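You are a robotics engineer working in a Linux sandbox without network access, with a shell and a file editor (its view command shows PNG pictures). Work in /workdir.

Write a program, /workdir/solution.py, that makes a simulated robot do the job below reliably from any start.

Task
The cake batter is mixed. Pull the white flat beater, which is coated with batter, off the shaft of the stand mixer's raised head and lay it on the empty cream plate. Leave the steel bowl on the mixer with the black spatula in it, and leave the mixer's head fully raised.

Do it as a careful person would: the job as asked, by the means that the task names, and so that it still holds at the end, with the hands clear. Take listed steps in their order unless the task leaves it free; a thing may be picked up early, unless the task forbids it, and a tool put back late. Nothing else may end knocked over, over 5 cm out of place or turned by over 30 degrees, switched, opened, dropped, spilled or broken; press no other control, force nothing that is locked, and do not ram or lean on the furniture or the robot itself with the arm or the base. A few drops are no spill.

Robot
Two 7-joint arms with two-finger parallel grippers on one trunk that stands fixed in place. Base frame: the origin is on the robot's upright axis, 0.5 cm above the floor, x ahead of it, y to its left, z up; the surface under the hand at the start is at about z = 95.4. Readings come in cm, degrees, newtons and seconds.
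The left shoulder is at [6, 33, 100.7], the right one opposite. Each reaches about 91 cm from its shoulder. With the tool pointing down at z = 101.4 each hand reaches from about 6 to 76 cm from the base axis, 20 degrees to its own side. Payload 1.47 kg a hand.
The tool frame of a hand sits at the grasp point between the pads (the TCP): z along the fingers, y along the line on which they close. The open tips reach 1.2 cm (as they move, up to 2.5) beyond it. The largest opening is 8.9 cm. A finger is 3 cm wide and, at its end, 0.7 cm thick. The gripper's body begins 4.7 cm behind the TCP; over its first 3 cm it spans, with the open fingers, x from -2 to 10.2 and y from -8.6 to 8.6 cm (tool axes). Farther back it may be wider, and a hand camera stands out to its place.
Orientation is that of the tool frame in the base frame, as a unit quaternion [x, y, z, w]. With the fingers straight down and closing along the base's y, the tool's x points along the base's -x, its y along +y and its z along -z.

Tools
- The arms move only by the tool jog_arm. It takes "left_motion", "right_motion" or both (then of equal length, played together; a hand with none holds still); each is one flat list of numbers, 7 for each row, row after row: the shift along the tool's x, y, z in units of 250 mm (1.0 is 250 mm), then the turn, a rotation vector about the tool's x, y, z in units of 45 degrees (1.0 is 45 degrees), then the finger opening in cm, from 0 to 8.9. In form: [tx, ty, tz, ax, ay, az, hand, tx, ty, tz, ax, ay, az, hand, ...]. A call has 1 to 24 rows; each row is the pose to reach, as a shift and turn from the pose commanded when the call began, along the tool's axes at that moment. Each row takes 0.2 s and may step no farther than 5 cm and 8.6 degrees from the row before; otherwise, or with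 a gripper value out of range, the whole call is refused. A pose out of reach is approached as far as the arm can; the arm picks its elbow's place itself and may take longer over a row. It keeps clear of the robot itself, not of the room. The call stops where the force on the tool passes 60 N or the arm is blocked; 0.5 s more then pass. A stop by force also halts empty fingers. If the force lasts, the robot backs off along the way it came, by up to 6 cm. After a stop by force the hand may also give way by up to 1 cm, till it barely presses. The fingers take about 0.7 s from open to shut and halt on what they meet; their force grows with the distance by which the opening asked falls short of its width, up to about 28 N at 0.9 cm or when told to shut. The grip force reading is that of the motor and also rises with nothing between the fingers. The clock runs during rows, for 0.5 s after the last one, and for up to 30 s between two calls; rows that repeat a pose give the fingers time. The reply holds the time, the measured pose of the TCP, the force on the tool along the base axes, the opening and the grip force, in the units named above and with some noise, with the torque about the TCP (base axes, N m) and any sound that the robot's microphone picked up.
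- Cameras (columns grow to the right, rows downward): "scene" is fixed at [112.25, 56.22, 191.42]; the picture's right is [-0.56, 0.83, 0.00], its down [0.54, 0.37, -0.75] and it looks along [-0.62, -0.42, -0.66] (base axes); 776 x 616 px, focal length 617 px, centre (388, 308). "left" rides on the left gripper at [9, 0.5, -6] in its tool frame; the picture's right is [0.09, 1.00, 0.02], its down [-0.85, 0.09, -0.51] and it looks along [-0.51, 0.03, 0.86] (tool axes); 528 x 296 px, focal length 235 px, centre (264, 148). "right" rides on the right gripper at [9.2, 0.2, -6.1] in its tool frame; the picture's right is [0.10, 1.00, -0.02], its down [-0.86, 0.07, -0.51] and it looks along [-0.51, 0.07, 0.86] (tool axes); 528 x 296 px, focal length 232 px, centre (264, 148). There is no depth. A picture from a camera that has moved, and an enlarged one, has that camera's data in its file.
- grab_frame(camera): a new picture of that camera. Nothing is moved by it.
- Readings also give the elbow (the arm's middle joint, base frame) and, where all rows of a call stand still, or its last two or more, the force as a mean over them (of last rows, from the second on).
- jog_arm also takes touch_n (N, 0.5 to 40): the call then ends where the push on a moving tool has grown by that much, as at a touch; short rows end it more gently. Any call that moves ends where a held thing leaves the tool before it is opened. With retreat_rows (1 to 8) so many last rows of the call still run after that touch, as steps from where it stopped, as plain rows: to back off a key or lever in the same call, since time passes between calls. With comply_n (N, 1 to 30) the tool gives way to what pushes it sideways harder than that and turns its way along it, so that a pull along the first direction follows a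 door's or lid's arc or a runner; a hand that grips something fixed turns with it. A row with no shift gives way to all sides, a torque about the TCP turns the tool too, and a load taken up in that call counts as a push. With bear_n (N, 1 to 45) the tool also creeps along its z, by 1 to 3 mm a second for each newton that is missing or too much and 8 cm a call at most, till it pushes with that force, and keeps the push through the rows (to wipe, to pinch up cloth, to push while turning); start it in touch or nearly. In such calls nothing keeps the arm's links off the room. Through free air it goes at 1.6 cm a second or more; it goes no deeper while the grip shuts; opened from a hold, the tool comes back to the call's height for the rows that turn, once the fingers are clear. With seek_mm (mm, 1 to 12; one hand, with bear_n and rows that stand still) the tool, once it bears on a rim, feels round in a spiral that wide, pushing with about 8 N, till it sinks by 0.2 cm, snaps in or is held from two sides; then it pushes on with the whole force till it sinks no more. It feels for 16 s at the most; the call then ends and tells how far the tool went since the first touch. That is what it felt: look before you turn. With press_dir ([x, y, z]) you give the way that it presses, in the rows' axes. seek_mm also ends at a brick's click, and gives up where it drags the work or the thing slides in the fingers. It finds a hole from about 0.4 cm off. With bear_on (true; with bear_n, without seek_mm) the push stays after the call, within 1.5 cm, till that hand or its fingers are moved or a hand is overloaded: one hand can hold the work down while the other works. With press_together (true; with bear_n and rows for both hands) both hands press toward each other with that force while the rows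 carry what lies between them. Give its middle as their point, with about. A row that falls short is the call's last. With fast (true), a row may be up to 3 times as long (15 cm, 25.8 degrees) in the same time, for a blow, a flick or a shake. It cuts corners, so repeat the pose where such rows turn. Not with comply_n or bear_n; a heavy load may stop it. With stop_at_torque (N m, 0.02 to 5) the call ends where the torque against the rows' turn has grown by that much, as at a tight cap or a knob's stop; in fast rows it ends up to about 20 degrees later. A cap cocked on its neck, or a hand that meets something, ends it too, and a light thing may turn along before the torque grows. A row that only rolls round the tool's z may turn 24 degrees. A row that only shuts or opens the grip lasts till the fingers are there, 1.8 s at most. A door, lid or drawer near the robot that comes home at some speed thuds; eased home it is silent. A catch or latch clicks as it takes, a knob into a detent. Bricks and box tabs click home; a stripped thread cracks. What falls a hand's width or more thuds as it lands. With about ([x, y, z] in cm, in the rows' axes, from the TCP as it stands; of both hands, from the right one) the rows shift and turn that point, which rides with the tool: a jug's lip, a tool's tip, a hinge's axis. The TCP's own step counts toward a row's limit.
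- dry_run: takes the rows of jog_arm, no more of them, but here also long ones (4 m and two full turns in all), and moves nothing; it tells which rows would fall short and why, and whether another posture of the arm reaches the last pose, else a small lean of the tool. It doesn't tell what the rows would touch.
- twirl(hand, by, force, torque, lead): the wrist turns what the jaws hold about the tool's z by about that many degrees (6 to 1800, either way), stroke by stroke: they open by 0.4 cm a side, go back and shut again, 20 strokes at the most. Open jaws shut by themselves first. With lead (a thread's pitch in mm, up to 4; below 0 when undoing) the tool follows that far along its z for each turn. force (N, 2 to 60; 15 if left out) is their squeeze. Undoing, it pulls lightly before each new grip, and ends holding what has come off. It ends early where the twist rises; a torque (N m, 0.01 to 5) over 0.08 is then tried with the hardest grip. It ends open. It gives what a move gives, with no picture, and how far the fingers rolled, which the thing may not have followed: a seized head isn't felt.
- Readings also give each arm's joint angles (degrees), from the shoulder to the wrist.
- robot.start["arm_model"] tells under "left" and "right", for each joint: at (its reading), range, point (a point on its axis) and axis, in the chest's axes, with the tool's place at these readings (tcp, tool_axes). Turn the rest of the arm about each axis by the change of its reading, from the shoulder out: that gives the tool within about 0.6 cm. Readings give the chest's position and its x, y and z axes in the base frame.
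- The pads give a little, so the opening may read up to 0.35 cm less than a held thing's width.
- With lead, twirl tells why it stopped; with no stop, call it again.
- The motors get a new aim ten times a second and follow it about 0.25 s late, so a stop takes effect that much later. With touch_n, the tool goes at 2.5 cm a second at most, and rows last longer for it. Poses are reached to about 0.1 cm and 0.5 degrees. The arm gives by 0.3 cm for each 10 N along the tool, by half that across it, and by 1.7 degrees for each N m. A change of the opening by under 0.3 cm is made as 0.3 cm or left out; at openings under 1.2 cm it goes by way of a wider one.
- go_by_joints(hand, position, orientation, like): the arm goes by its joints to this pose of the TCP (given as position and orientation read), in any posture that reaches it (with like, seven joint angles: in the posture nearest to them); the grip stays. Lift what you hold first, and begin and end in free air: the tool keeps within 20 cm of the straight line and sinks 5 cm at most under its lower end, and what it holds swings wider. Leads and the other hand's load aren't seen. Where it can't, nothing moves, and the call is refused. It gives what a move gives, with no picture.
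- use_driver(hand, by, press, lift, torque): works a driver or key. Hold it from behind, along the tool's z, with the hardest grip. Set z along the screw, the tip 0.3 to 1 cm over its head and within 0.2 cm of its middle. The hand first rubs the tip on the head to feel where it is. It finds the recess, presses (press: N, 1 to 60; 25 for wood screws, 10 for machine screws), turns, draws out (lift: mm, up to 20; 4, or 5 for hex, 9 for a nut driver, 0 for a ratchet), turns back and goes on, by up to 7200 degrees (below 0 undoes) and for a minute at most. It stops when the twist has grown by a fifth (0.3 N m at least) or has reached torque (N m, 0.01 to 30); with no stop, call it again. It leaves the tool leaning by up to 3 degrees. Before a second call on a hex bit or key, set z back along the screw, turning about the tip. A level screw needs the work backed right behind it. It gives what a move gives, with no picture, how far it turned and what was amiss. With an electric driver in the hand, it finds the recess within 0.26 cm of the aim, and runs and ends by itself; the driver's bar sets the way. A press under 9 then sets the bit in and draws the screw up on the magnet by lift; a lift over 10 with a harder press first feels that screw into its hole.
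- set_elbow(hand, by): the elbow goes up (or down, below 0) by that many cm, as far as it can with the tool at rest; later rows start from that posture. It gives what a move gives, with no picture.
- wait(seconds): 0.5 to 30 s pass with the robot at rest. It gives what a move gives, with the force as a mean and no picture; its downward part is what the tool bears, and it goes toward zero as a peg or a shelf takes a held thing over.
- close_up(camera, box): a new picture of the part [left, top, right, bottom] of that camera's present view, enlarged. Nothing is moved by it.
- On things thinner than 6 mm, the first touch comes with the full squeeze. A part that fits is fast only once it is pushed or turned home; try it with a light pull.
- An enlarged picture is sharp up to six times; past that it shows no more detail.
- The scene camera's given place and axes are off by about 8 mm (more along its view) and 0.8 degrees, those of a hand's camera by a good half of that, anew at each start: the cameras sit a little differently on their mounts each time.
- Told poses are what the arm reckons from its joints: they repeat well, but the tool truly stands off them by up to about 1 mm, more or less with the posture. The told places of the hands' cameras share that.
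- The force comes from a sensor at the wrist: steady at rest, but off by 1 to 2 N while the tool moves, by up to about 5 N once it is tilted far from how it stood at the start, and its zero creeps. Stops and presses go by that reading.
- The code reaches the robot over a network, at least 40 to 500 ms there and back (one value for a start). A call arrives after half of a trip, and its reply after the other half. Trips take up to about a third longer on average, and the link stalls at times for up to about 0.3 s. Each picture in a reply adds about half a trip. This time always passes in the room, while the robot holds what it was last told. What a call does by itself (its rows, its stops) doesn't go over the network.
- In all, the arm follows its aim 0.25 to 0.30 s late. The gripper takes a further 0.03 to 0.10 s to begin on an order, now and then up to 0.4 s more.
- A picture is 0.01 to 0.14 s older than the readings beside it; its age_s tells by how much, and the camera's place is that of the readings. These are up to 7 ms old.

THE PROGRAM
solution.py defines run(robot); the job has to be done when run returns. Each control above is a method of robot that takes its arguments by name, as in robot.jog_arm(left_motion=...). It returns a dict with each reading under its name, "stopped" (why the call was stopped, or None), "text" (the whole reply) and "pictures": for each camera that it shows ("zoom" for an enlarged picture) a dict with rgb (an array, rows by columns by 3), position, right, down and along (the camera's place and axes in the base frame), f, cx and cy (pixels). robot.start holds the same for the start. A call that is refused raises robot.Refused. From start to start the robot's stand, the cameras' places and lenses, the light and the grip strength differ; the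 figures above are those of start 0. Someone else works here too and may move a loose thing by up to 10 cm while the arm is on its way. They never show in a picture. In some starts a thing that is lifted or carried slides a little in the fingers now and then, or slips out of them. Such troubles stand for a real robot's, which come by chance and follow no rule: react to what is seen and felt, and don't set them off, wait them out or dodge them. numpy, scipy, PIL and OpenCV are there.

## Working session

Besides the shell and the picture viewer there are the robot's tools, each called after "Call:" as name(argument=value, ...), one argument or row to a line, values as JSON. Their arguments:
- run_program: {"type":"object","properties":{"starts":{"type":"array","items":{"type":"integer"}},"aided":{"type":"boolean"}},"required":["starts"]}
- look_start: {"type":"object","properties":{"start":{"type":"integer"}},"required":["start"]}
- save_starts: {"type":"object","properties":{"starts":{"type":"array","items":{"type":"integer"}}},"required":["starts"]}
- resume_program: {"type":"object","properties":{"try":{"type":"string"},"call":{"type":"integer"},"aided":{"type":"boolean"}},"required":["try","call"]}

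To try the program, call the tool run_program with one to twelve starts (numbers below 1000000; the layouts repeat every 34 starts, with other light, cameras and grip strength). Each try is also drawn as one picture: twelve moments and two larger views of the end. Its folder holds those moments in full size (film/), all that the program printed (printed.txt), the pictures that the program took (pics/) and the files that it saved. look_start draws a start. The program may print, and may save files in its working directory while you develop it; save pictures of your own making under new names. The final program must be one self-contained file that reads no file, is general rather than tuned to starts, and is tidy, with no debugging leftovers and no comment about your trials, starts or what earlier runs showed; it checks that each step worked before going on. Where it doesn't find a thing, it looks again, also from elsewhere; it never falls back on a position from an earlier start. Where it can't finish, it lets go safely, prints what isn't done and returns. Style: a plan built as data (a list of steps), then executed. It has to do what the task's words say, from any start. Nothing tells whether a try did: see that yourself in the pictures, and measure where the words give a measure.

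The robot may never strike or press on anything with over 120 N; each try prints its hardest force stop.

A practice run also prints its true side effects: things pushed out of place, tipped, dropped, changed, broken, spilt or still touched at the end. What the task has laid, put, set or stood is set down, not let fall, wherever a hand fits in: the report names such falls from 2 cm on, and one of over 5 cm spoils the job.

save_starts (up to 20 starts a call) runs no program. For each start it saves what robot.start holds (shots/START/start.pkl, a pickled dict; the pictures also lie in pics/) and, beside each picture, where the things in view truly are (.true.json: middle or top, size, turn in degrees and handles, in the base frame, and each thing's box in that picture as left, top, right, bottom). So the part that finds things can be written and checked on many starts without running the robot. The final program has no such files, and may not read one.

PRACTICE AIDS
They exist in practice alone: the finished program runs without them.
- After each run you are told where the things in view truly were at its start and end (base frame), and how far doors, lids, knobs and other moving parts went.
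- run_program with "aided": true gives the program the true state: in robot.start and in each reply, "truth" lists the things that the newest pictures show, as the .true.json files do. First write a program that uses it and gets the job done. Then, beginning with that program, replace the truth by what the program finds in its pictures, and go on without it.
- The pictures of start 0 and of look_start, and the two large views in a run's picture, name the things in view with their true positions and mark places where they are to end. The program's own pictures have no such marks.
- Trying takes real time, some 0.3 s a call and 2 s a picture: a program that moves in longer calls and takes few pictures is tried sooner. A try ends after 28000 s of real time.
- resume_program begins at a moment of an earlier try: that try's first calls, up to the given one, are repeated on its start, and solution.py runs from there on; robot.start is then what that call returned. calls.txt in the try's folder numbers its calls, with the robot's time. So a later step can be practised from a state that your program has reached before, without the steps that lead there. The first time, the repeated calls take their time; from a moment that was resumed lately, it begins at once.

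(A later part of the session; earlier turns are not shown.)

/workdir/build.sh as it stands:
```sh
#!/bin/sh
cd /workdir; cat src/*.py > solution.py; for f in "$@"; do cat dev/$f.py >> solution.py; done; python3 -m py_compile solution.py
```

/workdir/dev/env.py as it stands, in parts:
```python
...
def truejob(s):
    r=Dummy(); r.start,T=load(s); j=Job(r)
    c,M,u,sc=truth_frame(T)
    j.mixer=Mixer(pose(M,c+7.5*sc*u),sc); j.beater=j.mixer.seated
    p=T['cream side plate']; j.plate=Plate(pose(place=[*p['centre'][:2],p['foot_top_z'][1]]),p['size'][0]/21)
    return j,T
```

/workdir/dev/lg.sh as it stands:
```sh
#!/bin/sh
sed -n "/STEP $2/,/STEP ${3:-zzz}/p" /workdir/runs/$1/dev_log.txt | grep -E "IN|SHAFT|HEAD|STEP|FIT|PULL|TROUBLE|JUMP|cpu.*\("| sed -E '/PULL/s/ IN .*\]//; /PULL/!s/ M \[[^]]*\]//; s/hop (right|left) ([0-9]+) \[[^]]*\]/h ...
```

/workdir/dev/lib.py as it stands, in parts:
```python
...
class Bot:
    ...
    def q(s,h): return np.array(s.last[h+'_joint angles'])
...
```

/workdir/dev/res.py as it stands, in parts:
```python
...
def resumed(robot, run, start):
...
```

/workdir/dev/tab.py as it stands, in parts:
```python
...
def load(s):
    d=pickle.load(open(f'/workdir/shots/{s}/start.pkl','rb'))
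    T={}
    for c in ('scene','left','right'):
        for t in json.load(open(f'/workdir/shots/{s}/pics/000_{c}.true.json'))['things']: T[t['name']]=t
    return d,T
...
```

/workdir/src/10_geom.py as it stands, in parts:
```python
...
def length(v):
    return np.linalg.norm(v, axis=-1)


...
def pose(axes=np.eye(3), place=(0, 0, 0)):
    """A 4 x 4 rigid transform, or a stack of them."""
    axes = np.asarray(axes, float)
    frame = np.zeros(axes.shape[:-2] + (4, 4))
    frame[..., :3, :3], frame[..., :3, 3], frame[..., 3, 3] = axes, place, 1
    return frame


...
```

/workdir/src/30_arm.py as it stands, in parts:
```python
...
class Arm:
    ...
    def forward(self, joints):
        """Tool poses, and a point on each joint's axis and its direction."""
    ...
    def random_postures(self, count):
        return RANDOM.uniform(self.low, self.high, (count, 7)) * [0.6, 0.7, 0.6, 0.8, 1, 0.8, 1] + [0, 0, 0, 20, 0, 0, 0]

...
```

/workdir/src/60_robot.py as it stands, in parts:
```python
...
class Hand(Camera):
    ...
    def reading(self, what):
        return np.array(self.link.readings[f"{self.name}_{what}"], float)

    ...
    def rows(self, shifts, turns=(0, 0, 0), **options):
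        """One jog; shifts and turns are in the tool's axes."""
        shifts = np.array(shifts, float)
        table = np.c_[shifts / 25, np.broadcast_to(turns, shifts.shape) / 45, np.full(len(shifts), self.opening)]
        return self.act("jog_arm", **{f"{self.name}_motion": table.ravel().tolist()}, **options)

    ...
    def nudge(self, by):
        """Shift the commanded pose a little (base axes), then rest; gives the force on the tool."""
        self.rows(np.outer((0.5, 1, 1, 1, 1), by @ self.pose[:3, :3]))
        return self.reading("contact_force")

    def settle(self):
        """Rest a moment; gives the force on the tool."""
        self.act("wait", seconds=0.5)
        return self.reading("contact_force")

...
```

```bash
cd /workdir && cat > /tmp/a.py <<'EOF'
exec(open('/workdir/dev/env.py').read())
for s in ALL:
    j,T=truejob(s); R=j.right.arm.points[1]; Lf=j.left.arm.points[1]
    print(s,'s %.2f'%j.mixer.scale,j.mixer.frame[:3,3].round(0),'hd %.0f'%np.degrees(np.arctan2(j.mixer.frame[1,0],j.mixer.frame[0,0])),'R->sleeve %.1f'%length(j.beater.at(0,-1.6,0)-R),'L->nose %.1f'%length(j.mixer.head.at(0,11.3,7.6)-Lf),'R->plate %.1f L->plate %.1f'%(length(j.plate.frame[:3,3]-R),length(j.plate.frame[:3,3]-Lf)))
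a=j.right.arm; q=a.random_postures(200000); q[:,3]=RANDOM.uniform(0,60,len(q)); d=length(a.forward(q)[0][:,:3,3]-R); print(d.max(), q[d.argmax()], a.low,a.high)
EOF
python3 /tmp/a.py
```

```text
0 s 1.00 [ 63.  27. 129.] hd 4 R->sleeve 86.5 L->nose 70.3 R->plate 69.5 L->plate 83.4
34 s 1.00 [ 63.  27. 129.] hd 4 R->sleeve 86.5 L->nose 70.3 R->plate 69.5 L->plate 83.4
1 s 1.03 [ 62.  20. 134.] hd 10 R->sleeve 83.4 L->nose 72.5 R->plate 70.8 L->plate 88.8
35 s 1.03 [ 62.  20. 134.] hd 10 R->sleeve 83.4 L->nose 72.5 R->plate 70.8 L->plate 88.8
2 s 1.00 [ 76.  34. 130.] hd 2 R->sleeve 99.9 L->nose 81.6 R->plate 78.4 L->plate 85.6
36 s 1.00 [ 76.  34. 130.] hd 2 R->sleeve 99.9 L->nose 81.6 R->plate 78.4 L->plate 85.6
70 s 1.00 [ 76.  34. 130.] hd 2 R->sleeve 99.9 L->nose 81.6 R->plate 78.4 L->plate 85.6
104 s 1.00 [ 76.  34. 130.] hd 2 R->sleeve 99.9 L->nose 81.6 R->plate 78.4 L->plate 85.6
138 s 1.00 [ 76.  34. 130.] hd 2 R->sleeve 99.9 L->nose 81.6 R->plate 78.4 L->plate 85.6
3 s 1.00 [ 63.  26. 130.] hd 9 R->sleeve 86.3 L->nose 70.3 R->plate 69.5 L->plate 82.8
37 s 1.00 [ 63.  26. 130.] hd 9 R->sleeve 86.3 L->nose 70.3 R->plate 69.5 L->plate 82.8
4 s 0.91 [ 53.  20. 118.] hd 8 R->sleeve 72.1 L->nose 55.0 R->plate 58.8 L->plate 77.0
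5 s 0.89 [ 59.  12. 116.] hd 1 R->sleeve 70.3 L->nose 61.8 R->plate 58.3 L->plate 83.1
6 s 0.92 [ 56.  18. 120.] hd 11 R->sleeve 72.8 L->nose 58.6 R->plate 63.7 L->plate 81.3
7 s 1.02 [ 65.  23. 133.] hd 9 R->sleeve 86.2 L->nose 73.4 R->plate 71.9 L->plate 87.3
41 s 1.02 [ 65.  23. 133.] hd 9 R->sleeve 86.2 L->nose 73.4 R->plate 71.9 L->plate 87.3
8 s 0.90 [ 51.  16. 118.] hd 10 R->sleeve 68.3 L->nose 54.4 R->plate 58.5 L->plate 77.9
9 s 0.89 [ 50.  28. 116.] hd 15 R->sleeve 75.8 L->nose 50.6 R->plate 65.2 L->plate 72.8
10 s 1.00 [ 64.  28. 130.] hd 12 R->sleeve 88.0 L->nose 70.9 R->plate 75.5 L->plate 87.0
44 s 1.00 [ 64.  28. 130.] hd 12 R->sleeve 88.0 L->nose 70.9 R->plate 75.5 L->plate 87.0
11 s 0.90 [ 57.  15. 118.] hd 2 R->sleeve 70.9 L->nose 59.4 R->plate 56.7 L->plate 79.5
12 s 1.01 [ 63.  27. 131.] hd 6 R->sleeve 87.4 L->nose 71.2 R->plate 68.0 L->plate 82.1
46 s 1.01 [ 63.  27. 131.] hd 6 R->sleeve 87.4 L->nose 71.2 R->plate 67.9 L->plate 82.1
13 s 0.93 [ 50.  22. 121.] hd 9 R->sleeve 72.5 L->nose 53.8 R->plate 59.7 L->plate 75.5
14 s 0.89 [ 51.  16. 116.] hd 6 R->sleeve 67.1 L->nose 53.0 R->plate 54.5 L->plate 76.2
15 s 1.02 [ 71.  20. 132.] hd 11 R->sleeve 88.9 L->nose 78.5 R->plate 80.6 L->plate 97.6
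49 s 1.02 [ 71.  20. 132.] hd 11 R->sleeve 88.9 L->nose 78.5 R->plate 80.6 L->plate 97.7
83 s 1.02 [ 71.  20. 132.] hd 11 R->sleeve 88.9 L->nose 78.5 R->plate 80.6 L->plate 97.7
117 s 1.02 [ 71.  20. 132.] hd 11 R->sleeve 88.9 L->nose 78.5 R->plate 80.6 L->plate 97.7
16 s 0.92 [ 57.  23. 120.] hd 15 R->sleeve 77.4 L->nose 58.5 R->plate 67.3 L->plate 80.4
17 s 0.90 [ 51.  20. 117.] hd 7 R->sleeve 70.4 L->nose 53.2 R->plate 58.8 L->plate 75.7
18 s 1.01 [ 66.  24. 131.] hd 4 R->sleeve 87.0 L->nose 73.5 R->plate 71.2 L->plate 87.1
52 s 1.01 [ 66.  24. 131.] hd 4 R->sleeve 87.0 L->nose 73.5 R->plate 71.2 L->plate 87.1
19 s 0.89 [ 53.  13. 117.] hd 5 R->sleeve 67.3 L->nose 56.4 R->plate 58.5 L->plate 80.9
90.69676765405762 [ 75.83 -43.27  15.68  23.6    4.52   3.37 -39.84] [-171. -112. -171.    1. -171.  -91. -171.] [171. 114. 171. 177. 171. 174. 171.]
```

```bash
cd /workdir && sed -n 62,68p runs/021_start15/calls.txt; cat > dev/y4.py <<'EOF'
def run(robot):
    job = resumed(robot, '021_start15', 15); h = job.right; H = job.head.frame[:3, :3]; s = job.mixer.scale
    h.opening = 0; T = {}
    C = pickle.load(open('/workdir/runs/021_start15/calls.pkl', 'rb')); r = [c for c in C if c[0].startswith('grip') and c[1] == 'wait'][-1][3]
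    F0, M0 = np.array(r['right_contact_force']), np.array(r['right_moment']); p0 = h.pose[:3, 3]
    def FM(): return (h.reading('contact_force') - F0) @ H, (h.reading('moment') - M0) @ H
    def show(tag=''):
        L = job.link.readings; T.update({t['name']: t for t in L['truth']}); F, M = FM()
        print(tag, (h.pose[:3, 3] - p0) @ H, F.round(1), M, h.reading('gripper_width'), 'POP' * ('pop' in L['text']))
    h.settle()
    for k in range(3):
        h.nudge(H @ [0, 0, (FM()[0][2] + 18) / 22]); show('lift')
    for k in range(16):
        F, M = FM(); h.nudge(H @ [(F[0] - 3) / 40, -0.2, (F[2] + 18) / 35]); show()
        if (h.pose[:3, 3] - p0) @ H[:, 1] < -1.3: break
EOF
./build.sh res y4
```

```text
62 76.4 s grab_frame
63 78.1 s jog_arm
64 82.0 s jog_arm
65 83.2 s wait
66 84.9 s jog_arm
67 86.7 s jog_arm
68 88.4 s jog_arm
```

Call:
resume_program(
  try="021_start15",
  call=66,
  aided=true,
)

```text
start 15: the program ran to its end; ended at 106 s after 12 calls; force stops 0; side effects: mixer shaft was changed; mixer head is still touched; mixer shaft is still touched; beater is still touched; picture: runs/026_start15/film.png
truly, at the start (base frame, cm): flat beater middle [72.6, 13.6, 128.0], turned 59.0 degrees; cream side plate middle [86.0, -23.0, 99.9], turned 76.0 degrees; mixer head middle [69.1, 32.4, 131.4], turned to 57.0 degrees (shut 0.0, open 57.0); striped dish cloth middle [52.9, 43.8, 97.9], its own corners [[60.8, 36.5, 97.7], [60.8, 37.1, 97.9], [60.5, 37.2, 98.1], [60.0, 36.7, 98.3]], 26% lying open; beater shaft middle [71.3, 20.5, 132.6], turned to -0.0 degrees (shut 0.0, open 360.0); mixer gear hub middle [71.1, 21.5, 135.2], turned to -0.0 degrees (shut 0.0, open 360.0); ring biscuit middle [62.8, 57.9, 114.3],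 turned 57.0 degrees; ring biscuit middle [59.8, 60.6, 114.9], turned 20.0 degrees; ring biscuit middle [66.8, 55.1, 113.8], turned -142.0 degrees; ring biscuit middle [63.7, 57.3, 110.8], turned -112.0 degrees; stand mixer middle [70.9, 22.0, 110.0], turned 101.0 degrees; ring biscuit middle [59.4, 61.1, 111.3], turned -137.0 degrees; mixer speed dial middle [76.4, 34.5, 133.2], turned to 0.0 degrees (shut 0.0, open 180.0); ring biscuit middle [64.8, 58.5, 113.1], turned 122.0 degrees; ring biscuit middle [67.1, 57.6, 114.5], turned 94.0 degrees; ring biscuit middle [61.2, 62.0, 113.0], turned 80.0 degrees
truly, at the end (base frame, cm): flat beater middle [73.2, 11.2, 128.9], turned 59.0 degrees; cream side plate middle [86.0, -23.0, 99.9], turned 76.0 degrees; beater shaft middle [71.5, 20.6, 132.6], turned to -14.1 degrees (shut 0.0, open 360.0); mixer gear hub middle [71.1, 21.6, 135.2], turned to -5.9 degrees (shut 0.0, open 360.0); mixer head middle [69.1, 32.4, 131.4], turned to 57.0 degrees (shut 0.0, open 57.0); mixer speed dial middle [76.4, 34.6, 133.2], turned to 0.0 degrees (shut 0.0, open 180.0); rubber spatula middle [71.1, 5.4, 115.3], turned -100.0 degrees; steel mixing bowl middle [72.9, 12.2, 110.4], turned 93.0 degrees; stand mixer middle [70.9, 22.1, 110.0], turned 101.0 degrees; pistachio cookie middle [102.6, 37.4, 112.2], turned -127.0 degrees; ring biscuit middle [66.8, 55.1, 113.8], turned -142.0 degrees; pistachio cookie middle [102.8, 37.7, 110.8], turned 93.0 degrees; glass jar lid middle [67.3, 65.0, 132.8], turned 92.0 degrees
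truly, parts that move: mixer head turns from 0 (shut) to 57 (open) degrees: 57 at the start, 57 to 57 on the way, 57 at the end; beater shaft turns from 0 (shut) to 360 (open) degrees: -0 at the start, -14.1 to 0.4 on the way, -14.1 at the end; mixer gear hub turns from 0 (shut) to 360 (open) degrees: -0 at the start, -5.9 to 0.2 on the way, -5.9 at the end; mixer speed dial turns from 0 (shut) to 180 (open) degrees: 0 at the start, 0 to 0 on the way, 0 at the end
lift [ 0.02 -0.    0.02] [-0.4 -0.6 -7. ] [0.08 0.02 0.03] 1.98 
lift [0.03 0.   0.03] [ -2.6  -0.7 -11.1] [0.04 0.09 0.05] 1.98 
lift [0.04 0.01 0.04] [ -1.9   0.1 -14. ] [0.   0.09 0.03] 1.98 
 [ 0.04 -0.    0.05] [  5.3   5.2 -14.4] [-0.01  0.09  0.02] 1.98 
 [ 0.04 -0.    0.05] [  7.6   8.8 -15.5] [-0.02  0.1   0.01] 1.98 
 [ 0.03 -0.02  0.05] [  7.5  10.9 -15.9] [-0.    0.07  0.05] 1.98 
 [ 0.03 -0.02  0.05] [  7.3  13.1 -16.1] [0.01 0.09 0.06] 1.98 
 [ 0.04 -0.03  0.06] [  6.   14.5 -17.2] [0.   0.11 0.07] 1.98 
 [ 0.04 -0.26  0.08] [  2.1  12.4 -17.2] [-0.05  0.19  0.08] 1.98 
 [ 0.07 -1.11  0.11] [ -4.2   2.1 -16.4] [-0.12  0.22  0.06] 1.98 POP
 [ 0.06 -1.62  2.11] [ 0.2 -2.4 -2.5] [0.08 0.01 0.01] 1.98
```

```bash
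cd /workdir
dev/lg.sh 017_start2 "pull" "zzz" | head -30; grep -n "def pull" -A42 runs/017_start2/solution.py | head -70
```

```text
STEP pull t 55.9
    54 PULL d [0. 0. 0.] F [-2.7 -0.8 -4.2] M [ 0.2  -0.03  0.16] w 1.95 SHAFT -0.5
    55 PULL d [0.   0.01 0.01] F [-1.7 -0.8 -7.1] M [ 0.19 -0.02  0.17] w 1.95 SHAFT -0.8
    56 PULL d [0.01 0.01 0.03] F [-2.2 -1.6 -7.9] M [0.2  0.01 0.17] w 1.95 SHAFT -1.0
    57 PULL d [0.01 0.01 0.04] F [-0.3 -1.2 -8.4] M [0.19 0.02 0.15] w 1.95
    58 PULL d [0.02 0.01 0.07] F [-1.2  0.2 -9.3] M [0.2  0.05 0.16] w 1.95
    59 PULL d [0.02 0.   0.08] F [ 2.   1.8 -9.8] M [0.21 0.02 0.17] w 1.95 SHAFT -1.1
    60 PULL d [0.02 0.   0.09] F [ -0.9   3.4 -10.2] M [0.23 0.05 0.18] w 1.95 SHAFT -0.9
    61 PULL d [0.02 0.01 0.1 ] F [ -0.2   4.6 -10.5] M [0.25 0.04 0.2 ] w 1.95 SHAFT -1.0
    62 PULL d [0.02 0.   0.12] F [  0.6   5.6 -10.9] M [0.34 0.06 0.15] w 1.95 SHAFT -0.9
    63 PULL d [0.03 0.   0.12] F [ -0.2   7.4 -11.2] M [0.37 0.03 0.21] w 1.95 SHAFT -1.0
    64 PULL d [ 0.03 -0.01  0.11] F [ -1.9   7.9 -11.9] M [0.39 0.05 0.2 ] w 1.95 SHAFT -0.7
    65 PULL d [ 0.02 -0.01  0.11] F [  1.2   8.9 -10.6] M [0.44 0.02 0.21] w 1.95
    66 PULL d [ 0.04 -0.05  0.11] F [  0.8  10.7 -10.9] M [0.49 0.01 0.24] w 1.95 HEAD 56.9 SHAFT -0.6
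    67 PULL d [ 0.03 -0.07  0.12] F [ -0.9  11.3 -11.5] M [0.47 0.04 0.24] w 1.95 HEAD 56.8 SHAFT -0.7
    68 PULL d [ 0.03 -0.09  0.12] F [ -0.3  12.2 -12.1] M [0.63 0.01 0.23] w 1.95
    69 PULL d [ 0.04 -0.13  0.11] F [  2.7  13.8 -11. ] M [0.65 0.02 0.2 ] w 1.95 HEAD 56.6 SHAFT -0.6
    70 PULL d [ 0.05 -0.18  0.12] F [ -0.9  14.5 -12.5] M [0.64 0.03 0.25] w 1.95 HEAD 56.5
    71 PULL d [ 0.03 -0.3   0.07] F [  1.5  14.9 -11.6] M [0.6  0.04 0.24] w 1.95 HEAD 56.1 SHAFT -0.5
    72 PULL d [ 0.02 -0.48  0.06] F [ -0.4  14.7 -12.4] M [0.63 0.04 0.24] w 1.98 HEAD 55.5
    73 PULL d [ 0.01 -0.66  0.03] F [ -0.7  15.8 -10.5] M [0.66 0.05 0.26] w 1.98 HEAD 54.9
    74 PULL d [ 0.02 -1.21 -0.05] F [-0.9 12.8 -8.3] M [0.63 0.07 0.2 ] w 2.05 HEAD 53.0
    75 PULL d [-0.03 -1.62 -0.14] F [ 1.9 10.8 -7. ] M [0.64 0.02 0.16] w 2.05 HEAD 51.5 SHAFT -0.0
    76 PULL d [-0.01 -1.78 -0.2 ] F [-0.3  9.7 -6.2] M [0.58 0.03 0.23] w 2.05 HEAD 50.9 SHAFT 0.3
    77 PULL d [-0.01 -2.   -0.26] F [-1.   8.9 -5.8] M [0.62 0.02 0.2 ] w 2.05 HEAD 50.1
    78 PULL d [-0.03 -2.26 -0.34] F [ 1.   7.9 -4.9] M [0.59 0.03 0.17] w 2.05 HEAD 49.1 SHAFT 0.6
STEP lift the beater clear t 99.0
    79 l [75.03, 30.78, 128.16] F [0.2, 1.4, -0.2] w 2.05 20.3 HEAD 49.6 SHAFT -2.6 IN [5.9 0.4 1.7] g [0.5 0.8 0.3] stopped in row 4 (left 
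  TROUBLE the left hand did not get where it was sent
792:    def pull_route(self, grasp):
793-        off = shifted(grasp, -PULL_LENGTH * self.mixer.up_shaft)
794-        return [grasp, backed(grasp, 7), backed(grasp, 15), backed(grasp, 7), off, shifted(off, self.lift())]
795-
796-    def lift(self):
797-        return self.mixer.frame[:3, :3] @ (0, -2, 6)
798-
799-    def choose_grip(self):
800-        grips = [(roll, pitch, 1.6) for roll in range(24, 55, 6) for pitch in (0, 6, 12)]
801-        space = Space(self.right.arm, gripper_balls(APPROACH_OPENING), self.obstacles()[:-1])
802-        choice = space.choose([self.pull_route(self.beater.grasp(*grip)) for grip in grips],
803-                              [4 * abs(roll - 36) + 4 * abs(pitch - 6) for roll, pitch, _ in grips], self.right.joints, 0.8)
804-        if choice is None:
805-            raise Trouble("the beater is out of reach")
806-        self.grip, self.pull_postures = grips[choice[0]], choice[1]
807-
808-    def steady_head(self):
809-        hand, mixer = self.helper, self.mixer
810-        hand.set_fingers(0)
811-        leans = [(swing, tilt) for swing in (-30, -15, 0, 15, 30) for tilt in (9, 16, 24, 32)]
812-        routes = [[shifted(mixer.press(*lean), k * mixer.to_nose) for k in (3.5, 6)] for lean in leans]
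813-        space = Space(hand.arm, hand.carried(), self.obstacles() + [self.taker.shape(self.pull_postures[:5])])
814-        choice = space.choose(routes, [abs(swing) + abs(tilt - 24) for swing, tilt in leans], hand.joints, 1.0)
815-        if choice is None:
816-            raise Trouble("the mixer's head is out of reach")
817-        hand.travel(self.space(hand), choice[1][1])
818-        hand.reach(routes[choice[0]][0])
819-        rest = hand.force()
820-        if not hand.glide(shifted(hand.pose, -5 * mixer.to_nose), 0.25, touch_n=5):
821-            raise Trouble("the fingers did not meet the mixer's head")
822-        wanted = STEADY_FORCE * unit(mixer.to_nose - 0.2 * mixer.up_shaft)
823-        for _ in range(8):
824-            lacking = wanted - (hand.reading("contact_force") - rest)
825-            if length(lacking) < 4:
826-                return
827-            hand.nudge(-lacking / STIFFNESS)
828-        if lacking @ mixer.to_nose > STEADY_FORCE / 2:
829-            raise Trouble("the mixer's head gives way")
830-
831-    def grip_sleeve(self):
832-        hand = self.taker
833-        hand.travel(self.space(hand), self.pull_postures[2])
834-        hand.force()
--
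858:    def pull(self):
859-        hand, up = self.taker, self.mixer.up_shaft
860-        began = hand.pose
861-        hand.held = Beater(np.linalg.inv(began) @ self.beater.frame, self.beater.scale)
862-        for _ in range(40):
863-            load, left = hand.reading("contact_force") - self.rest, PULL_LENGTH + (hand.pose - began)[:3, 3] @ up
864-            if left < 0.2 or load @ up > 48:
865-                break
866-            hand.nudge((load - (load @ up) * up) / 25 - (0.15 if left > 1.5 else left) * up)
867-        if load @ up > 4:
868-            raise Trouble("the beater did not come off")
869-
870-    def release_head(self):
871-        hand = self.helper
872-        hand.nudge(0.8 * self.mixer.to_nose)
873-        hand.reach(backed(shifted(hand.pose, 4 * self.mixer.to_nose), 2), 1.5)
874-        hand.glide(backed(hand.pose, 10))
875-
876-    def lift_clear(self):
877-        self.taker.reach(shifted(self.taker.pose, self.lift()), 0.5, touch_n=8)
878-        self.measure_held((self.taker, self.scene))
879-
880-    def measure_held(self, cameras):
881-        """See how the beater sits in the fingers: it may have rolled, swung or slid between the pads."""
882-        hand, held = self.taker, self.taker.held
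883-        views = [camera.look(apply(hand.pose, held.middle()), 12) for camera in cameras]
```

```bash
cd /workdir && cat > dev/y2.py <<'EOF'
import numpy as np
from scipy.spatial.transform import Rotation
np.set_printoptions(precision=2, suppress=True)
def run(robot):
    o=robot.grab_frame(camera='scene'); s=robot.start
    T={t['name']:t for t in o['truth']}
    u=-np.array(T['mixer gear hub']['axis']); u*=np.sign(u[2])/np.linalg.norm(u)
    X=np.cross(u,[0,0,1]); X/=np.linalg.norm(X); H=np.c_[X,u,np.cross(X,u)]
    L=dict(s); A=0.6; c0=np.array([76.1,27.4,126.0])
    def Rm(): return Rotation.from_quat(L['left_orientation']).as_matrix()
    def P(): return L['left_position']+A*Rm()[:,2]
    def go(d,rx=0,g=0,**k):
        o=robot.jog_arm(left_motion=[float(x) for f in (.5,1,1,1,1) for x in (*(f*np.array(d)@Rm()/25),*(f*rx/45*X@Rm()),g)],about=[0,0,A],**k); L.update(o)
    go([0,0,0],0,3); go(-0.35*u-0.5*Rm()[:,2]*0,0,3); F0=np.array(L['left_contact_force']); M0=np.array(L['left_moment']);  go([0,0,0]); p0=P(); R0=Rm()
    def FM(): return (L['left_contact_force']-F0)@H,(L['left_moment']-M0)@H
    def show(tag=''):
        T.update({t['name']:t for t in L['truth']}); F,M=FM()
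        print(tag,'%.1f'%(Rotation.from_matrix(Rm()@R0.T).as_rotvec(degrees=True)@X),(P()-p0)@H,F.round(1),M,'net %.0f'%(15.4*F[1]+2.85*F[2]-100*M[0]),L['left_gripper_width'],T['mixer head']['now'],'%.0f'%(T['mixer gear hub']['now']*2.4),((np.array(T['flat beater']['centre'])-c0)@H).round(1),'POP'*('pop' in L['text']))
    show(); tw=0
    for k in range(24):
        F,M=FM(); d=(P()-p0)@H
        if d[1]<-1 or 'pop' in L['text']: break
        want=np.clip(2.2*(F[1]-2),5,36); r=np.clip((0.65-M[0])*4,0,1.5) if tw<12 else 0; tw+=r
        go(H@[(F[0]-3)/40,-0.18,(F[2]+want)/22],-r); show()
    go(-1.5*u); show()
EOF
cp dev/y2.py solution.py
```

```text
(no output)
```

Call:
resume_program(
  try="017_start2",
  call=51,
  aided=true,
)

```text
start 2: the program ran to its end; ended at 104 s after 29 calls; force stops 0; side effects: beater is still touched; picture: runs/027_start2/film.png
truly, at the start (base frame, cm): flat beater middle [76.1, 27.4, 126.0], turned 50.0 degrees; cream side plate middle [80.6, -9.0, 98.3], turned 51.0 degrees; vanilla bottle cap middle [54.9, -62.6, 114.7], turned 176.0 degrees; vanilla bottle middle [54.9, -62.6, 105.6], turned 176.0 degrees; wire whisk middle [66.1, -34.0, 98.8], turned 114.0 degrees
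truly, at the end (base frame, cm): flat beater middle [76.4, 26.5, 126.2], turned 51.0 degrees; cream side plate middle [80.6, -9.0, 98.3], turned 51.0 degrees; beater shaft middle [75.9, 33.8, 130.2], turned to 0.1 degrees (shut 0.0, open 360.0); mixer gear hub middle [75.9, 34.8, 132.8], turned to 0.0 degrees (shut 0.0, open 360.0); mixer head middle [75.6, 45.7, 129.4], turned to 55.1 degrees (shut 0.0, open 57.0); mixer speed dial middle [83.0, 46.6, 131.3], turned to 0.0 degrees (shut 0.0, open 180.0); rubber spatula middle [73.4, 19.6, 113.5], turned -109.0 degrees; steel mixing bowl middle [76.1, 26.0, 108.6], turned 84.0 degrees; stand mixer middle [75.8, 35.8, 108.3], turned 92.0 degrees; plastic chopping board middle [72.7, -14.5, 96.7], turned 85.0 degrees; wire whisk middle [66.1, -34.0, 98.8], turned 114.0 degrees; pistachio cookie middle [109.6, 45.8, 109.0], turned -136.0 degrees; pistachio cookie middle [114.1, 40.9, 109.2], turned 71.0 degrees
truly, parts that move: beater shaft turns from 0 (shut) to 360 (open) degrees: 0.1 at the start, -0.9 to 0.7 on the way, 0.1 at the end; mixer gear hub turns from 0 (shut) to 360 (open) degrees: 0 at the start, -0.4 to 0.3 on the way, 0 at the end; mixer head turns from 0 (shut) to 57 (open) degrees: 57 at the start, 55.1 to 57 on the way, 55.1 at the end; mixer speed dial turns from 0 (shut) to 180 (open) degrees: 0 at the start, 0 to 0 on the way, 0 at the end
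  0.04] [ 1.1  2.2 -1.5] [ 0.11 -0.    0.  ] net 18 1.98 57.0 0 [ 0.   0.  -0.1] 
 -2.9 [-0.   -0.01  0.07] [ 2.7  3.8 -2.6] [ 0.12 -0.    0.02] net 40 1.98 57.0 0 [ 0.1 -0.   0. ] 
 -4.3 [-0.02 -0.02  0.1 ] [ 2.7  4.6 -2.9] [0.15 0.   0.01] net 47 1.98 57.0 0 [-0.   0.   0.2] 
 -5.8 [-0.02 -0.03  0.14] [ 2.1  6.  -4. ] [0.19 0.03 0.04] net 62 1.98 57.0 0 [ 0.1 -0.   0.4] 
 -7.4 [-0.02 -0.04  0.17] [ 4.5  7.5 -4.7] [ 0.17 -0.02  0.03] net 86 1.98 57.0 1 [0.1 0.  0.6] 
 -8.6 [-0.   -0.03  0.2 ] [ 1.4  8.8 -7.1] [0.25 0.03 0.05] net 91 1.98 57.0 0 [ 0.1 -0.   0.7] 
 -9.8 [ 0.   -0.05  0.21] [ -0.3  10.2 -10.2] [0.36 0.07 0.05] net 93 1.98 56.9 0 [0.1 0.  0.8] 
 -10.8 [ 0.   -0.06  0.23] [  2.1  12.  -12.6] [ 0.49  0.08 -0.  ] net 100 1.98 56.9 0 [0.1 0.  0.9] 
 -11.3 [ 0.01 -0.07  0.24] [ -0.   12.8 -16.4] [0.53 0.12 0.04] net 97 2.05 56.9 0 [0.1 0.  0.9] 
 -11.3 [ 0.03 -0.12  0.25] [  0.6  14.  -17.9] [0.56 0.14 0.05] net 109 2.05 56.8 0 [ 0.1 -0.1  1. ] 
 -11.3 [ 0.04 -0.15  0.25] [  2.3  15.1 -21.2] [0.54 0.15 0.04] net 117 2.05 56.8 0 [ 0.2 -0.1  1. ] 
 -10.8 [ 0.04 -0.1   0.25] [ 0.7  1.6 -1.5] [ 0.3   0.06 -0.03] net -10 2.05 57.0 -0 [0.2 0.  0.9] 
 -10.7 [ 0.05 -0.11  0.24] [ 1.5  3.5 -2.8] [ 0.35  0.02 -0.03] net 12 2.05 57.0 -0 [ 0.2 -0.   0.9] 
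 -10.7 [ 0.05 -0.11  0.24] [ 2.9  5.3 -3.4] [ 0.4   0.04 -0.03] net 32 2.05 57.0 0 [ 0.2 -0.   0.9] 
 -10.7 [ 0.05 -0.12  0.25] [ 1.9  6.9 -4.3] [ 0.37  0.05 -0.04] net 57 2.05 57.0 0 [ 0.2 -0.   0.9] 
 -10.6 [ 0.06 -0.12  0.25] [ 2.   7.8 -6.4] [ 0.36  0.05 -0.03] net 66 2.05 57.0 -0 [ 0.2 -0.   0.9] 
 -10.7 [ 0.06 -0.13  0.25] [ 2.7  9.2 -7.9] [ 0.38  0.07 -0.02] net 81 2.05 57.0 -0 [ 0.2 -0.   0.9] 
 -10.7 [ 0.06 -0.14  0.26] [  1.4  10.7 -11. ] [ 0.37  0.08 -0.01] net 96 2.05 57.0 -0 [ 0.3 -0.   0.9] 
 -10.7 [ 0.08 -0.14  0.29] [  1.5  11.4 -13.4] [0.36 0.12 0.  ] net 102 2.05 56.9 -0 [ 0.3 -0.   0.9] 
 -10.6 [ 0.09 -0.18  0.29] [ -0.4  12.9 -16.8] [0.36 0.18 0.02] net 114 2.05 56.8 -1 [ 0.3 -0.1  0.9] 
 -10.6 [ 0.08 -0.23  0.26] [  1.9  14.2 -19. ] [0.37 0.18 0.03] net 128 2.05 56.7 -1 [ 0.3 -0.1  0.9] 
 -10.7 [ 0.09 -0.25  0.27] [  1.4  14.7 -22.3] [0.35 0.21 0.04] net 128 2.05 56.6 -1 [ 0.3 -0.2  0.8] 
 -10.2 [ 0.09 -0.19  0.26] [ 1.5  2.6 -1.4] [ 0.28  0.05 -0.13] net 8 2.05 56.9 -1 [ 0.3 -0.1  0.8] 
 -10.0 [ 0.09 -0.19  0.26] [ 2.1  3.9 -2.2] [ 0.32  0.03 -0.1 ] net 22 2.05 56.9 -1 [ 0.3 -0.1  0.8] 
 -9.6 [ 0.09 -0.7   0.2 ] [ 2.5 12.2 -3.1] [ 0.54  0.02 -0.05] net 125 2.05 55.1 0 [ 0.3 -0.7  0.7]
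```

```bash
cd /workdir && python3 - <<'EOF'
s=open('dev/y2.py').read()
s=s[:s.index("    show(); tw=0")]+'''    go(H@[0,-0.3,0.4],-7); show()
    go(H@[0,-0.3,0.4],-6); show()
    for f in (24,30,36,42):
        d=H@[0,-1,2.0]@Rm(); d/=np.linalg.norm(d)
        L.update(robot.jog_arm(left_motion=[0.0]*7*14,bear_n=f,press_dir=d.tolist())); show(f)
        print([x[:200] for x in L['text'].split('\\n') if not x.startswith(('left_','right_','chest','left joints','right joints'))])
        if 'pop' in L['text']: break
    go(0*u); show()
'''
open('dev/y2.py','w').write(s)
EOF
cp dev/y2.py solution.py
```

```text
(no output)
```

Call:
resume_program(
  try="017_start2",
  call=51,
  aided=true,
)

```text
start 2: the program ran to its end; ended at 81 s after 11 calls; force stops 0; side effects: beater is still touched; picture: runs/028_start2/film.png
truly, at the start (base frame, cm): flat beater middle [76.1, 27.4, 126.0], turned 50.0 degrees; cream side plate middle [80.6, -9.0, 98.3], turned 51.0 degrees; vanilla bottle cap middle [54.9, -62.6, 114.7], turned 176.0 degrees; vanilla bottle middle [54.9, -62.6, 105.6], turned 176.0 degrees; wire whisk middle [66.1, -34.0, 98.8], turned 114.0 degrees
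truly, at the end (base frame, cm): flat beater middle [77.1, 20.9, 130.5], turned 113.0 degrees; cream side plate middle [80.6, -9.0, 98.3], turned 51.0 degrees; beater shaft middle [77.5, 33.5, 131.7], turned to -205.1 degrees (shut 0.0, open 360.0); mixer gear hub middle [75.9, 35.3, 133.0], turned to -85.4 degrees (shut 0.0, open 360.0); mixer head middle [75.6, 46.1, 129.3], turned to 57.0 degrees (shut 0.0, open 57.0); mixer speed dial middle [83.0, 47.1, 131.1], turned to 0.0 degrees (shut 0.0, open 180.0); rubber spatula middle [73.4, 19.6, 113.5], turned -109.0 degrees; steel mixing bowl middle [76.1, 26.0, 108.6], turned 84.0 degrees; stand mixer middle [75.8, 35.8, 108.3], turned 92.0 degrees; plastic chopping board middle [72.7, -14.5, 96.7], turned 85.0 degrees; wire whisk middle [66.1, -34.0, 98.8], turned 114.0 degrees
truly, parts that move: beater shaft turns from 0 (shut) to 360 (open) degrees: 0.1 at the start, -205.1 to 0.1 on the way, -205.1 at the end; mixer gear hub turns from 0 (shut) to 360 (open) degrees: 0 at the start, -85.4 to 0 on the way, -85.4 at the end; mixer head turns from 0 (shut) to 57 (open) degrees: 57 at the start, 56.9 to 57 on the way, 57 at the end; mixer speed dial turns from 0 (shut) to 180 (open) degrees: 0 at the start, 0 to 0 on the way, 0 at the end
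 -6.8 [-0.    0.    0.17] [-1.   2.5 -2.4] [0.18 0.01 0.01] net 14 1.98 57.0 0 [-0.   0.   0.4] 
 -12.0 [ 0.01 -0.    0.25] [-0.4  4.8 -5.6] [0.71 0.07 0.01] net -14 2.05 57.0 -0 [0.1 0.1 1. ] 
24 -12.5 [0.08 0.   0.27] [ -7.5  11.3 -22.4] [0.51 0.26 0.08] net 59 2.05 57.0 -3 [0.2 0.  0.9] 
['t: 68.3']
30 -11.9 [ 0.11 -0.03  0.26] [-0.   2.1 -1.9] [ 0.29  0.01 -0.09] net -3 2.05 57.0 -5 [0.2 0.  0.9] 
['t: 72.3', 'stops so far: 1', 'stopped in row 14 (left hand): the arm was blocked; the commanded pose is now the measured one']
36 -11.3 [ 0.35 -0.13  0.32] [ 1.4  2.  -1.3] [ 0.28 -0.01 -0.1 ] net -1 2.05 56.9 -21 [ 0.6 -0.1  0.9] 
['t: 76.3', 'stops so far: 2', 'stopped in row 14 (left hand): the arm was blocked; the commanded pose is now the measured one']
42 -11.5 [ 0.27 -3.21  6.58] [-0.4 -0.7 -1.5] [ 0.09 -0.01 -0.09] net -24 1.95 57.0 -205 [ 0.8 -3.   7.5] POP
['t: 79.8', 'heard: pop', 'stops so far: 2']
 -11.6 [ 0.36 -3.23  6.42] [ 0.2 -1.2 -1.9] [ 0.11  0.   -0.03] net -36 1.95 57.0 -205 [ 0.8 -3.1  7.3]
```

```bash
cd /workdir && python3 - <<'EOF'
s=open('dev/y2.py').read()
s=s.replace("go(-0.35*u-0.5*Rm()[:,2]*0,0,3);","""L.update(robot.jog_arm(left_motion=[float(x) for f in (.5,1,1,1) for x in (0,0,f*0.4/25,*(f*(6*u@Rm()+[0,6,0])/45),3)],about=[0,0,A])); go([0,0,0],0,2.4); print(Rm()[:,2]@H); q=P()
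    L.update(robot.jog_arm(left_motion=[float(x) for f in np.arange(1,16)*.1 for x in (*(-f*u@Rm()/25),0,0,0,2.4)],touch_n=3)); print((P()-q)@H,L['stopped']); go([0,0,0],0,2.4);""")
s=s[:s.index("    go(H@[0,-0.3,0.4],-7)")]+'''    for k in range(22):
        F,M=FM(); d=(P()-p0)@H
        if d[1]<-1 or 'pop' in L['text']: break
        want=np.clip(0.7*F[1],3,12); r=np.clip((1.2-M[0])*3,0,2.5)
        go(H@[(F[0]-3)/40,-0.2*(k>2),(F[2]+want)/18],-r); show()
    go(-1.5*u); show()
'''
open('dev/y5.py','w').write(s)
EOF
cp dev/y5.py solution.py
```

```text
(no output)
```

Call:
resume_program(
  try="017_start2",
  call=51,
  aided=true,
)

```text
start 2: the program ran to its end; ended at 100 s after 27 calls; force stops 0; side effects: mixer planet is still touched; beater is still touched; picture: runs/029_start2/film.png
truly, at the start (base frame, cm): flat beater middle [76.1, 27.4, 126.0], turned 50.0 degrees; cream side plate middle [80.6, -9.0, 98.3], turned 51.0 degrees; vanilla bottle cap middle [54.9, -62.6, 114.7], turned 176.0 degrees; vanilla bottle middle [54.9, -62.6, 105.6], turned 176.0 degrees; wire whisk middle [66.1, -34.0, 98.8], turned 114.0 degrees
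truly, at the end (base frame, cm): flat beater middle [75.8, 25.4, 124.6], turned 40.0 degrees; cream side plate middle [80.6, -9.0, 98.3], turned 51.0 degrees; beater shaft middle [75.8, 32.5, 129.1], turned to 11.7 degrees (shut 0.0, open 360.0); mixer gear hub middle [75.9, 33.1, 131.7], turned to 4.9 degrees (shut 0.0, open 360.0); mixer head middle [75.6, 44.4, 129.7], turned to 48.6 degrees (shut 0.0, open 57.0); mixer speed dial middle [83.1, 45.1, 131.6], turned to 0.0 degrees (shut 0.0, open 180.0); rubber spatula middle [73.4, 19.6, 113.5], turned -109.0 degrees; steel mixing bowl middle [76.1, 26.0, 108.6], turned 84.0 degrees; stand mixer middle [75.8, 35.8, 108.3], turned 92.0 degrees; plastic chopping board middle [72.7, -14.5, 96.7], turned 85.0 degrees; pistachio cookie middle [109.6, 45.8, 109.0], turned -136.0 degrees; wire whisk middle [66.1, -34.0, 98.8], turned 114.0 degrees; pistachio cookie middle [114.1, 40.9, 109.2], turned 71.0 degrees; striped dish cloth middle [61.6, 59.8, 96.4], its own corners [[68.2, 51.5, 96.2], [68.3, 52.1, 96.4], [68.0, 52.2, 96.5], [67.5, 51.8, 96.7]], 26% lying open
truly, parts that move: beater shaft turns from 0 (shut) to 360 (open) degrees: 0.1 at the start, 0.1 to 11.7 on the way, 11.7 at the end; mixer gear hub turns from 0 (shut) to 360 (open) degrees: 0 at the start, 0 to 4.9 on the way, 4.9 at the end; mixer head turns from 0 (shut) to 57 (open) degrees: 57 at the start, 48.6 to 57 on the way, 48.6 at the end; mixer speed dial turns from 0 (shut) to 180 (open) degrees: 0 at the start, 0 to 0 on the way, 0 at the end
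[ 0.92 -0.19 -0.35]
[-0.02 -0.16 -0.04] stopped in row 6 (left hand): the force on the tool changed by as much as was asked; the commanded pose now lies on the row's line, as far along as the tool got
 -2.2 [-0.   -0.    0.04] [ 0.1  1.1 -2. ] [0.14 0.01 0.  ] net -3 1.98 57.0 0 [ 0.   0.  -0.1] 
 -4.6 [-0.   -0.02  0.1 ] [ 2.1 -0.  -1.8] [ 0.15 -0.01 -0.04] net -20 1.98 57.0 0 [-0.   0.   0.2] 
 -7.2 [-0.   -0.02  0.14] [ 4.3  0.1 -2.3] [ 0.21 -0.05 -0.04] net -27 1.98 57.0 0 [-0.   0.   0.4] 
 -9.4 [ 0.01 -0.03  0.18] [ 1.1  1.8 -3.1] [ 0.34 -0.02 -0.01] net -15 1.98 57.0 0 [0.1 0.  0.8] 
 -11.2 [ 0.01 -0.04  0.2 ] [ 3.2  3.3 -2.5] [ 0.65 -0.06 -0.07] net -21 1.98 57.0 1 [0.1 0.  0.9] 
 -12.4 [-0.01 -0.04  0.22] [ 5.   4.6 -1.3] [ 0.89 -0.01 -0.02] net -22 2.05 57.0 2 [-0.   0.1  1. ] 
 -13.3 [-0.01 -0.05  0.24] [ 2.2  6.9 -3.2] [1.   0.02 0.01] net -3 2.05 57.0 3 [-0.   0.1  1. ] 
 -13.7 [-0.02 -0.05  0.24] [ 3.3  7.5 -3.5] [1.09 0.01 0.05] net -3 2.08 57.0 3 [-0.   0.1  1. ] 
 -14.1 [-0.03 -0.05  0.24] [ 2.1  9.2 -4.6] [1.14 0.05 0.06] net 15 2.08 57.0 4 [-0.   0.1  1. ] 
 -14.2 [-0.03 -0.06  0.25] [ 3.9 12.3 -4.8] [1.11 0.03 0.02] net 64 2.08 57.0 4 [-0.   0.1  1. ] 
 -14.3 [-0.07 -0.06  0.26] [ 2.4 13.2 -6.8] [1.12 0.04 0.05] net 71 2.08 57.0 5 [-0.1 -0.   1.1] 
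 -14.5 [-0.07 -0.1   0.26] [ 1.1 14.3 -7.7] [1.22 0.07 0.09] net 75 2.08 56.9 5 [-0.1 -0.   1.1] 
 -14.6 [-0.05 -0.16  0.25] [ 3.4 15.5 -8.8] [1.18 0.07 0.06] net 96 2.08 56.8 5 [-0.1 -0.   1.1] 
 -14.6 [-0.05 -0.23  0.24] [ 2.3 16.8 -9.7] [1.18 0.1  0.06] net 112 2.08 56.6 5 [-0.1 -0.1  1.1] 
 -14.6 [-0.04 -0.29  0.24] [  1.   18.  -10.8] [1.17 0.07 0.06] net 129 2.08 56.5 5 [-0.1 -0.2  1.1] 
 -14.6 [-0.06 -0.34  0.25] [  3.5  18.7 -10.4] [1.17 0.08 0.06] net 141 2.08 56.3 6 [-0.1 -0.2  1.1] 
 -14.4 [-0.05 -0.57  0.21] [  3.2  18.6 -11.6] [1.25 0.08 0.12] net 128 2.11 55.6 6 [-0.1 -0.4  1. ] 
 -14.4 [-0.05 -0.76  0.2 ] [  1.5  18.8 -12.1] [1.32 0.11 0.12] net 123 2.11 55.0 6 [-0.1 -0.7  0.9] 
 -14.4 [-0.09 -1.02  0.17] [  2.5  18.6 -11.8] [1.4 0.1 0.2] net 113 2.18 54.1 7 [-0.2 -0.9  0.8] 
 -13.7 [-0.09 -2.39 -0.27] [  1.7  19.4 -12.6] [1.85 0.16 0.57] net 79 2.37 48.6 12 [-0.3 -2.4 -0.1]
```

```bash
cd /workdir && python3 - <<'EOF'
s=open('dev/y4.py').read()
s=s[:s.index("    for k in range(3):")]+'''    def go(d, r):
        R = h.pose[:3, :3]; f = np.array((.5, 1, 1, 1, 1))[:, None]
        h.rows(f * (H @ d @ R), f * (r * H[:, 0] @ R), about=[0, 0, 0.6])
    for k in range(24):
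        F, M = FM(); go([(F[0] - 3) / 40, -0.2 * (k > 5), (F[2] + 2) / 35], -np.clip((0.8 - M[0]) * 4, 0, 2.5)); show()
        if (h.pose[:3, 3] - p0) @ H[:, 1] < -1.3: break
'''
open('dev/y4.py','w').write(s)
EOF
./build.sh res y4
```

```text
(no output)
```

Call:
resume_program(
  try="021_start15",
  call=66,
  aided=true,
)

```text
start 15: the program ran to its end; ended at 121 s after 21 calls; force stops 0; side effects: mixer head is still touched; beater is still touched; picture: runs/030_start15/film.png
truly, at the start (base frame, cm): flat beater middle [72.6, 13.6, 128.0], turned 59.0 degrees; cream side plate middle [86.0, -23.0, 99.9], turned 76.0 degrees; mixer head middle [69.1, 32.4, 131.4], turned to 57.0 degrees (shut 0.0, open 57.0); striped dish cloth middle [52.9, 43.8, 97.9], its own corners [[60.8, 36.5, 97.7], [60.8, 37.1, 97.9], [60.5, 37.2, 98.1], [60.0, 36.7, 98.3]], 26% lying open; beater shaft middle [71.3, 20.5, 132.6], turned to -0.0 degrees (shut 0.0, open 360.0); mixer gear hub middle [71.1, 21.5, 135.2], turned to -0.0 degrees (shut 0.0, open 360.0); ring biscuit middle [62.8, 57.9, 114.3], turned 57.0 degrees; ring biscuit middle [59.8, 60.6, 114.9], turned 20.0 degrees; ring biscuit middle [66.8, 55.1, 113.8], turned -142.0 degrees; ring biscuit middle [63.7, 57.3, 110.8], turned -112.0 degrees; stand mixer middle [70.9, 22.0, 110.0], turned 101.0 degrees; ring biscuit middle [59.4, 61.1, 111.3], turned -137.0 degrees; mixer speed dial middle [76.4, 34.5, 133.2], turned to 0.0 degrees (shut 0.0, open 180.0); ring biscuit middle [64.8, 58.5, 113.1], turned 122.0 degrees; ring biscuit middle [67.1, 57.6, 114.5], turned 94.0 degrees; ring biscuit middle [61.2, 62.0, 113.0], turned 80.0 degrees
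truly, at the end (base frame, cm): flat beater middle [74.4, 11.2, 128.4], turned 41.0 degrees; cream side plate middle [86.0, -23.0, 99.9], turned 76.0 degrees; beater shaft middle [71.2, 20.5, 132.6], turned to 3.6 degrees (shut 0.0, open 360.0); mixer gear hub middle [71.1, 21.6, 135.2], turned to 1.5 degrees (shut 0.0, open 360.0); mixer head middle [69.1, 32.4, 131.4], turned to 57.0 degrees (shut 0.0, open 57.0); mixer speed dial middle [76.4, 34.6, 133.2], turned to 0.0 degrees (shut 0.0, open 180.0); rubber spatula middle [71.1, 5.4, 115.3], turned -100.0 degrees; steel mixing bowl middle [72.8, 12.2, 110.4], turned 93.0 degrees; stand mixer middle [70.9, 22.1, 110.0], turned 101.0 degrees; pistachio cookie middle [102.6, 37.4, 112.2], turned -127.0 degrees; pistachio cookie middle [102.8, 37.7, 110.8], turned 93.0 degrees; ring biscuit middle [66.8, 55.1, 113.8], turned -142.0 degrees; pistachio cookie middle [108.5, 32.6, 112.5], turned 80.0 degrees; glass jar lid middle [67.3, 65.0, 132.8], turned 92.0 degrees; ring biscuit middle [67.1, 57.6, 114.5], turned 94.0 degrees
truly, parts that move: mixer head turns from 0 (shut) to 57 (open) degrees: 57 at the start, 57 to 57 on the way, 57 at the end; beater shaft turns from 0 (shut) to 360 (open) degrees: -0 at the start, -0 to 10.7 on the way, 3.6 at the end; mixer gear hub turns from 0 (shut) to 360 (open) degrees: -0 at the start, -0 to 4.4 on the way, 1.5 at the end; mixer speed dial turns from 0 (shut) to 180 (open) degrees: 0 at the start, 0 to 0 on the way, 0 at the end
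 [-0.    0.01  0.04] [1.6 1.5 0.6] [ 0.22 -0.03  0.01] 1.98 
 [-0.04  0.01  0.08] [3.8 2.2 0.5] [ 0.26 -0.04  0.02] 1.98 
 [-0.03  0.02  0.13] [-0.2 -0.9 -3. ] [0.32 0.03 0.05] 1.98 
 [-0.04  0.02  0.13] [ 2.9  0.4 -2.6] [ 0.55  0.02 -0.01] 1.98 
 [-0.02  0.02  0.15] [ 2.6  0.3 -2.5] [ 0.61  0.01 -0.02] 1.98 
 [-0.04  0.02  0.17] [ 2.7  0.5 -2.3] [ 0.66 -0.01 -0.03] 2.05 
 [-0.05  0.01  0.17] [ 5.3  3.4 -2.2] [ 0.63 -0.02 -0.06] 2.05 
 [-0.07 -0.01  0.18] [ 7.   6.  -2.2] [ 0.62 -0.06 -0.02] 2.05 
 [-0.1   0.    0.19] [ 5.4  7.2 -1.7] [ 0.62 -0.05  0.04] 2.08 
 [-0.12 -0.02  0.2 ] [ 5.7  9.6 -1.8] [ 0.59 -0.01  0.06] 2.08 
 [-0.13 -0.04  0.22] [ 7.6 12.6 -1.5] [ 0.53 -0.06  0.03] 2.11 
 [-0.15 -0.05  0.24] [ 4.2 12.5 -1.9] [ 0.55 -0.01  0.05] 2.11 
 [-0.15 -0.07  0.26] [ 6.5 15.3 -1.6] [ 0.54 -0.02  0.07] 2.18 
 [-0.17 -0.11  0.26] [ 5.8 17.2 -2. ] [ 0.64 -0.02  0.11] 2.21 
 [-0.17 -0.13  0.29] [ 5.2 18.  -2. ] [ 0.71 -0.02  0.11] 2.21 
 [-0.17 -0.15  0.29] [ 5.  20.2 -2.4] [ 0.68 -0.01  0.1 ] 2.21 
 [-0.17 -0.24  0.35] [ 5.3 21.3 -2.3] [ 0.72 -0.02  0.12] 2.21 
 [-0.2  -0.36  0.38] [ 4.5 22.1 -2.3] [ 0.75 -0.03  0.1 ] 2.18 
 [-0.2  -0.41  0.38] [ 4.  23.4 -1.8] [0.74 0.   0.12] 2.18 
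 [ 0.6  -2.78  0.21] [ 0.1 -0.1  0.4] [0.16 0.09 0.03] 1.98 POP
```

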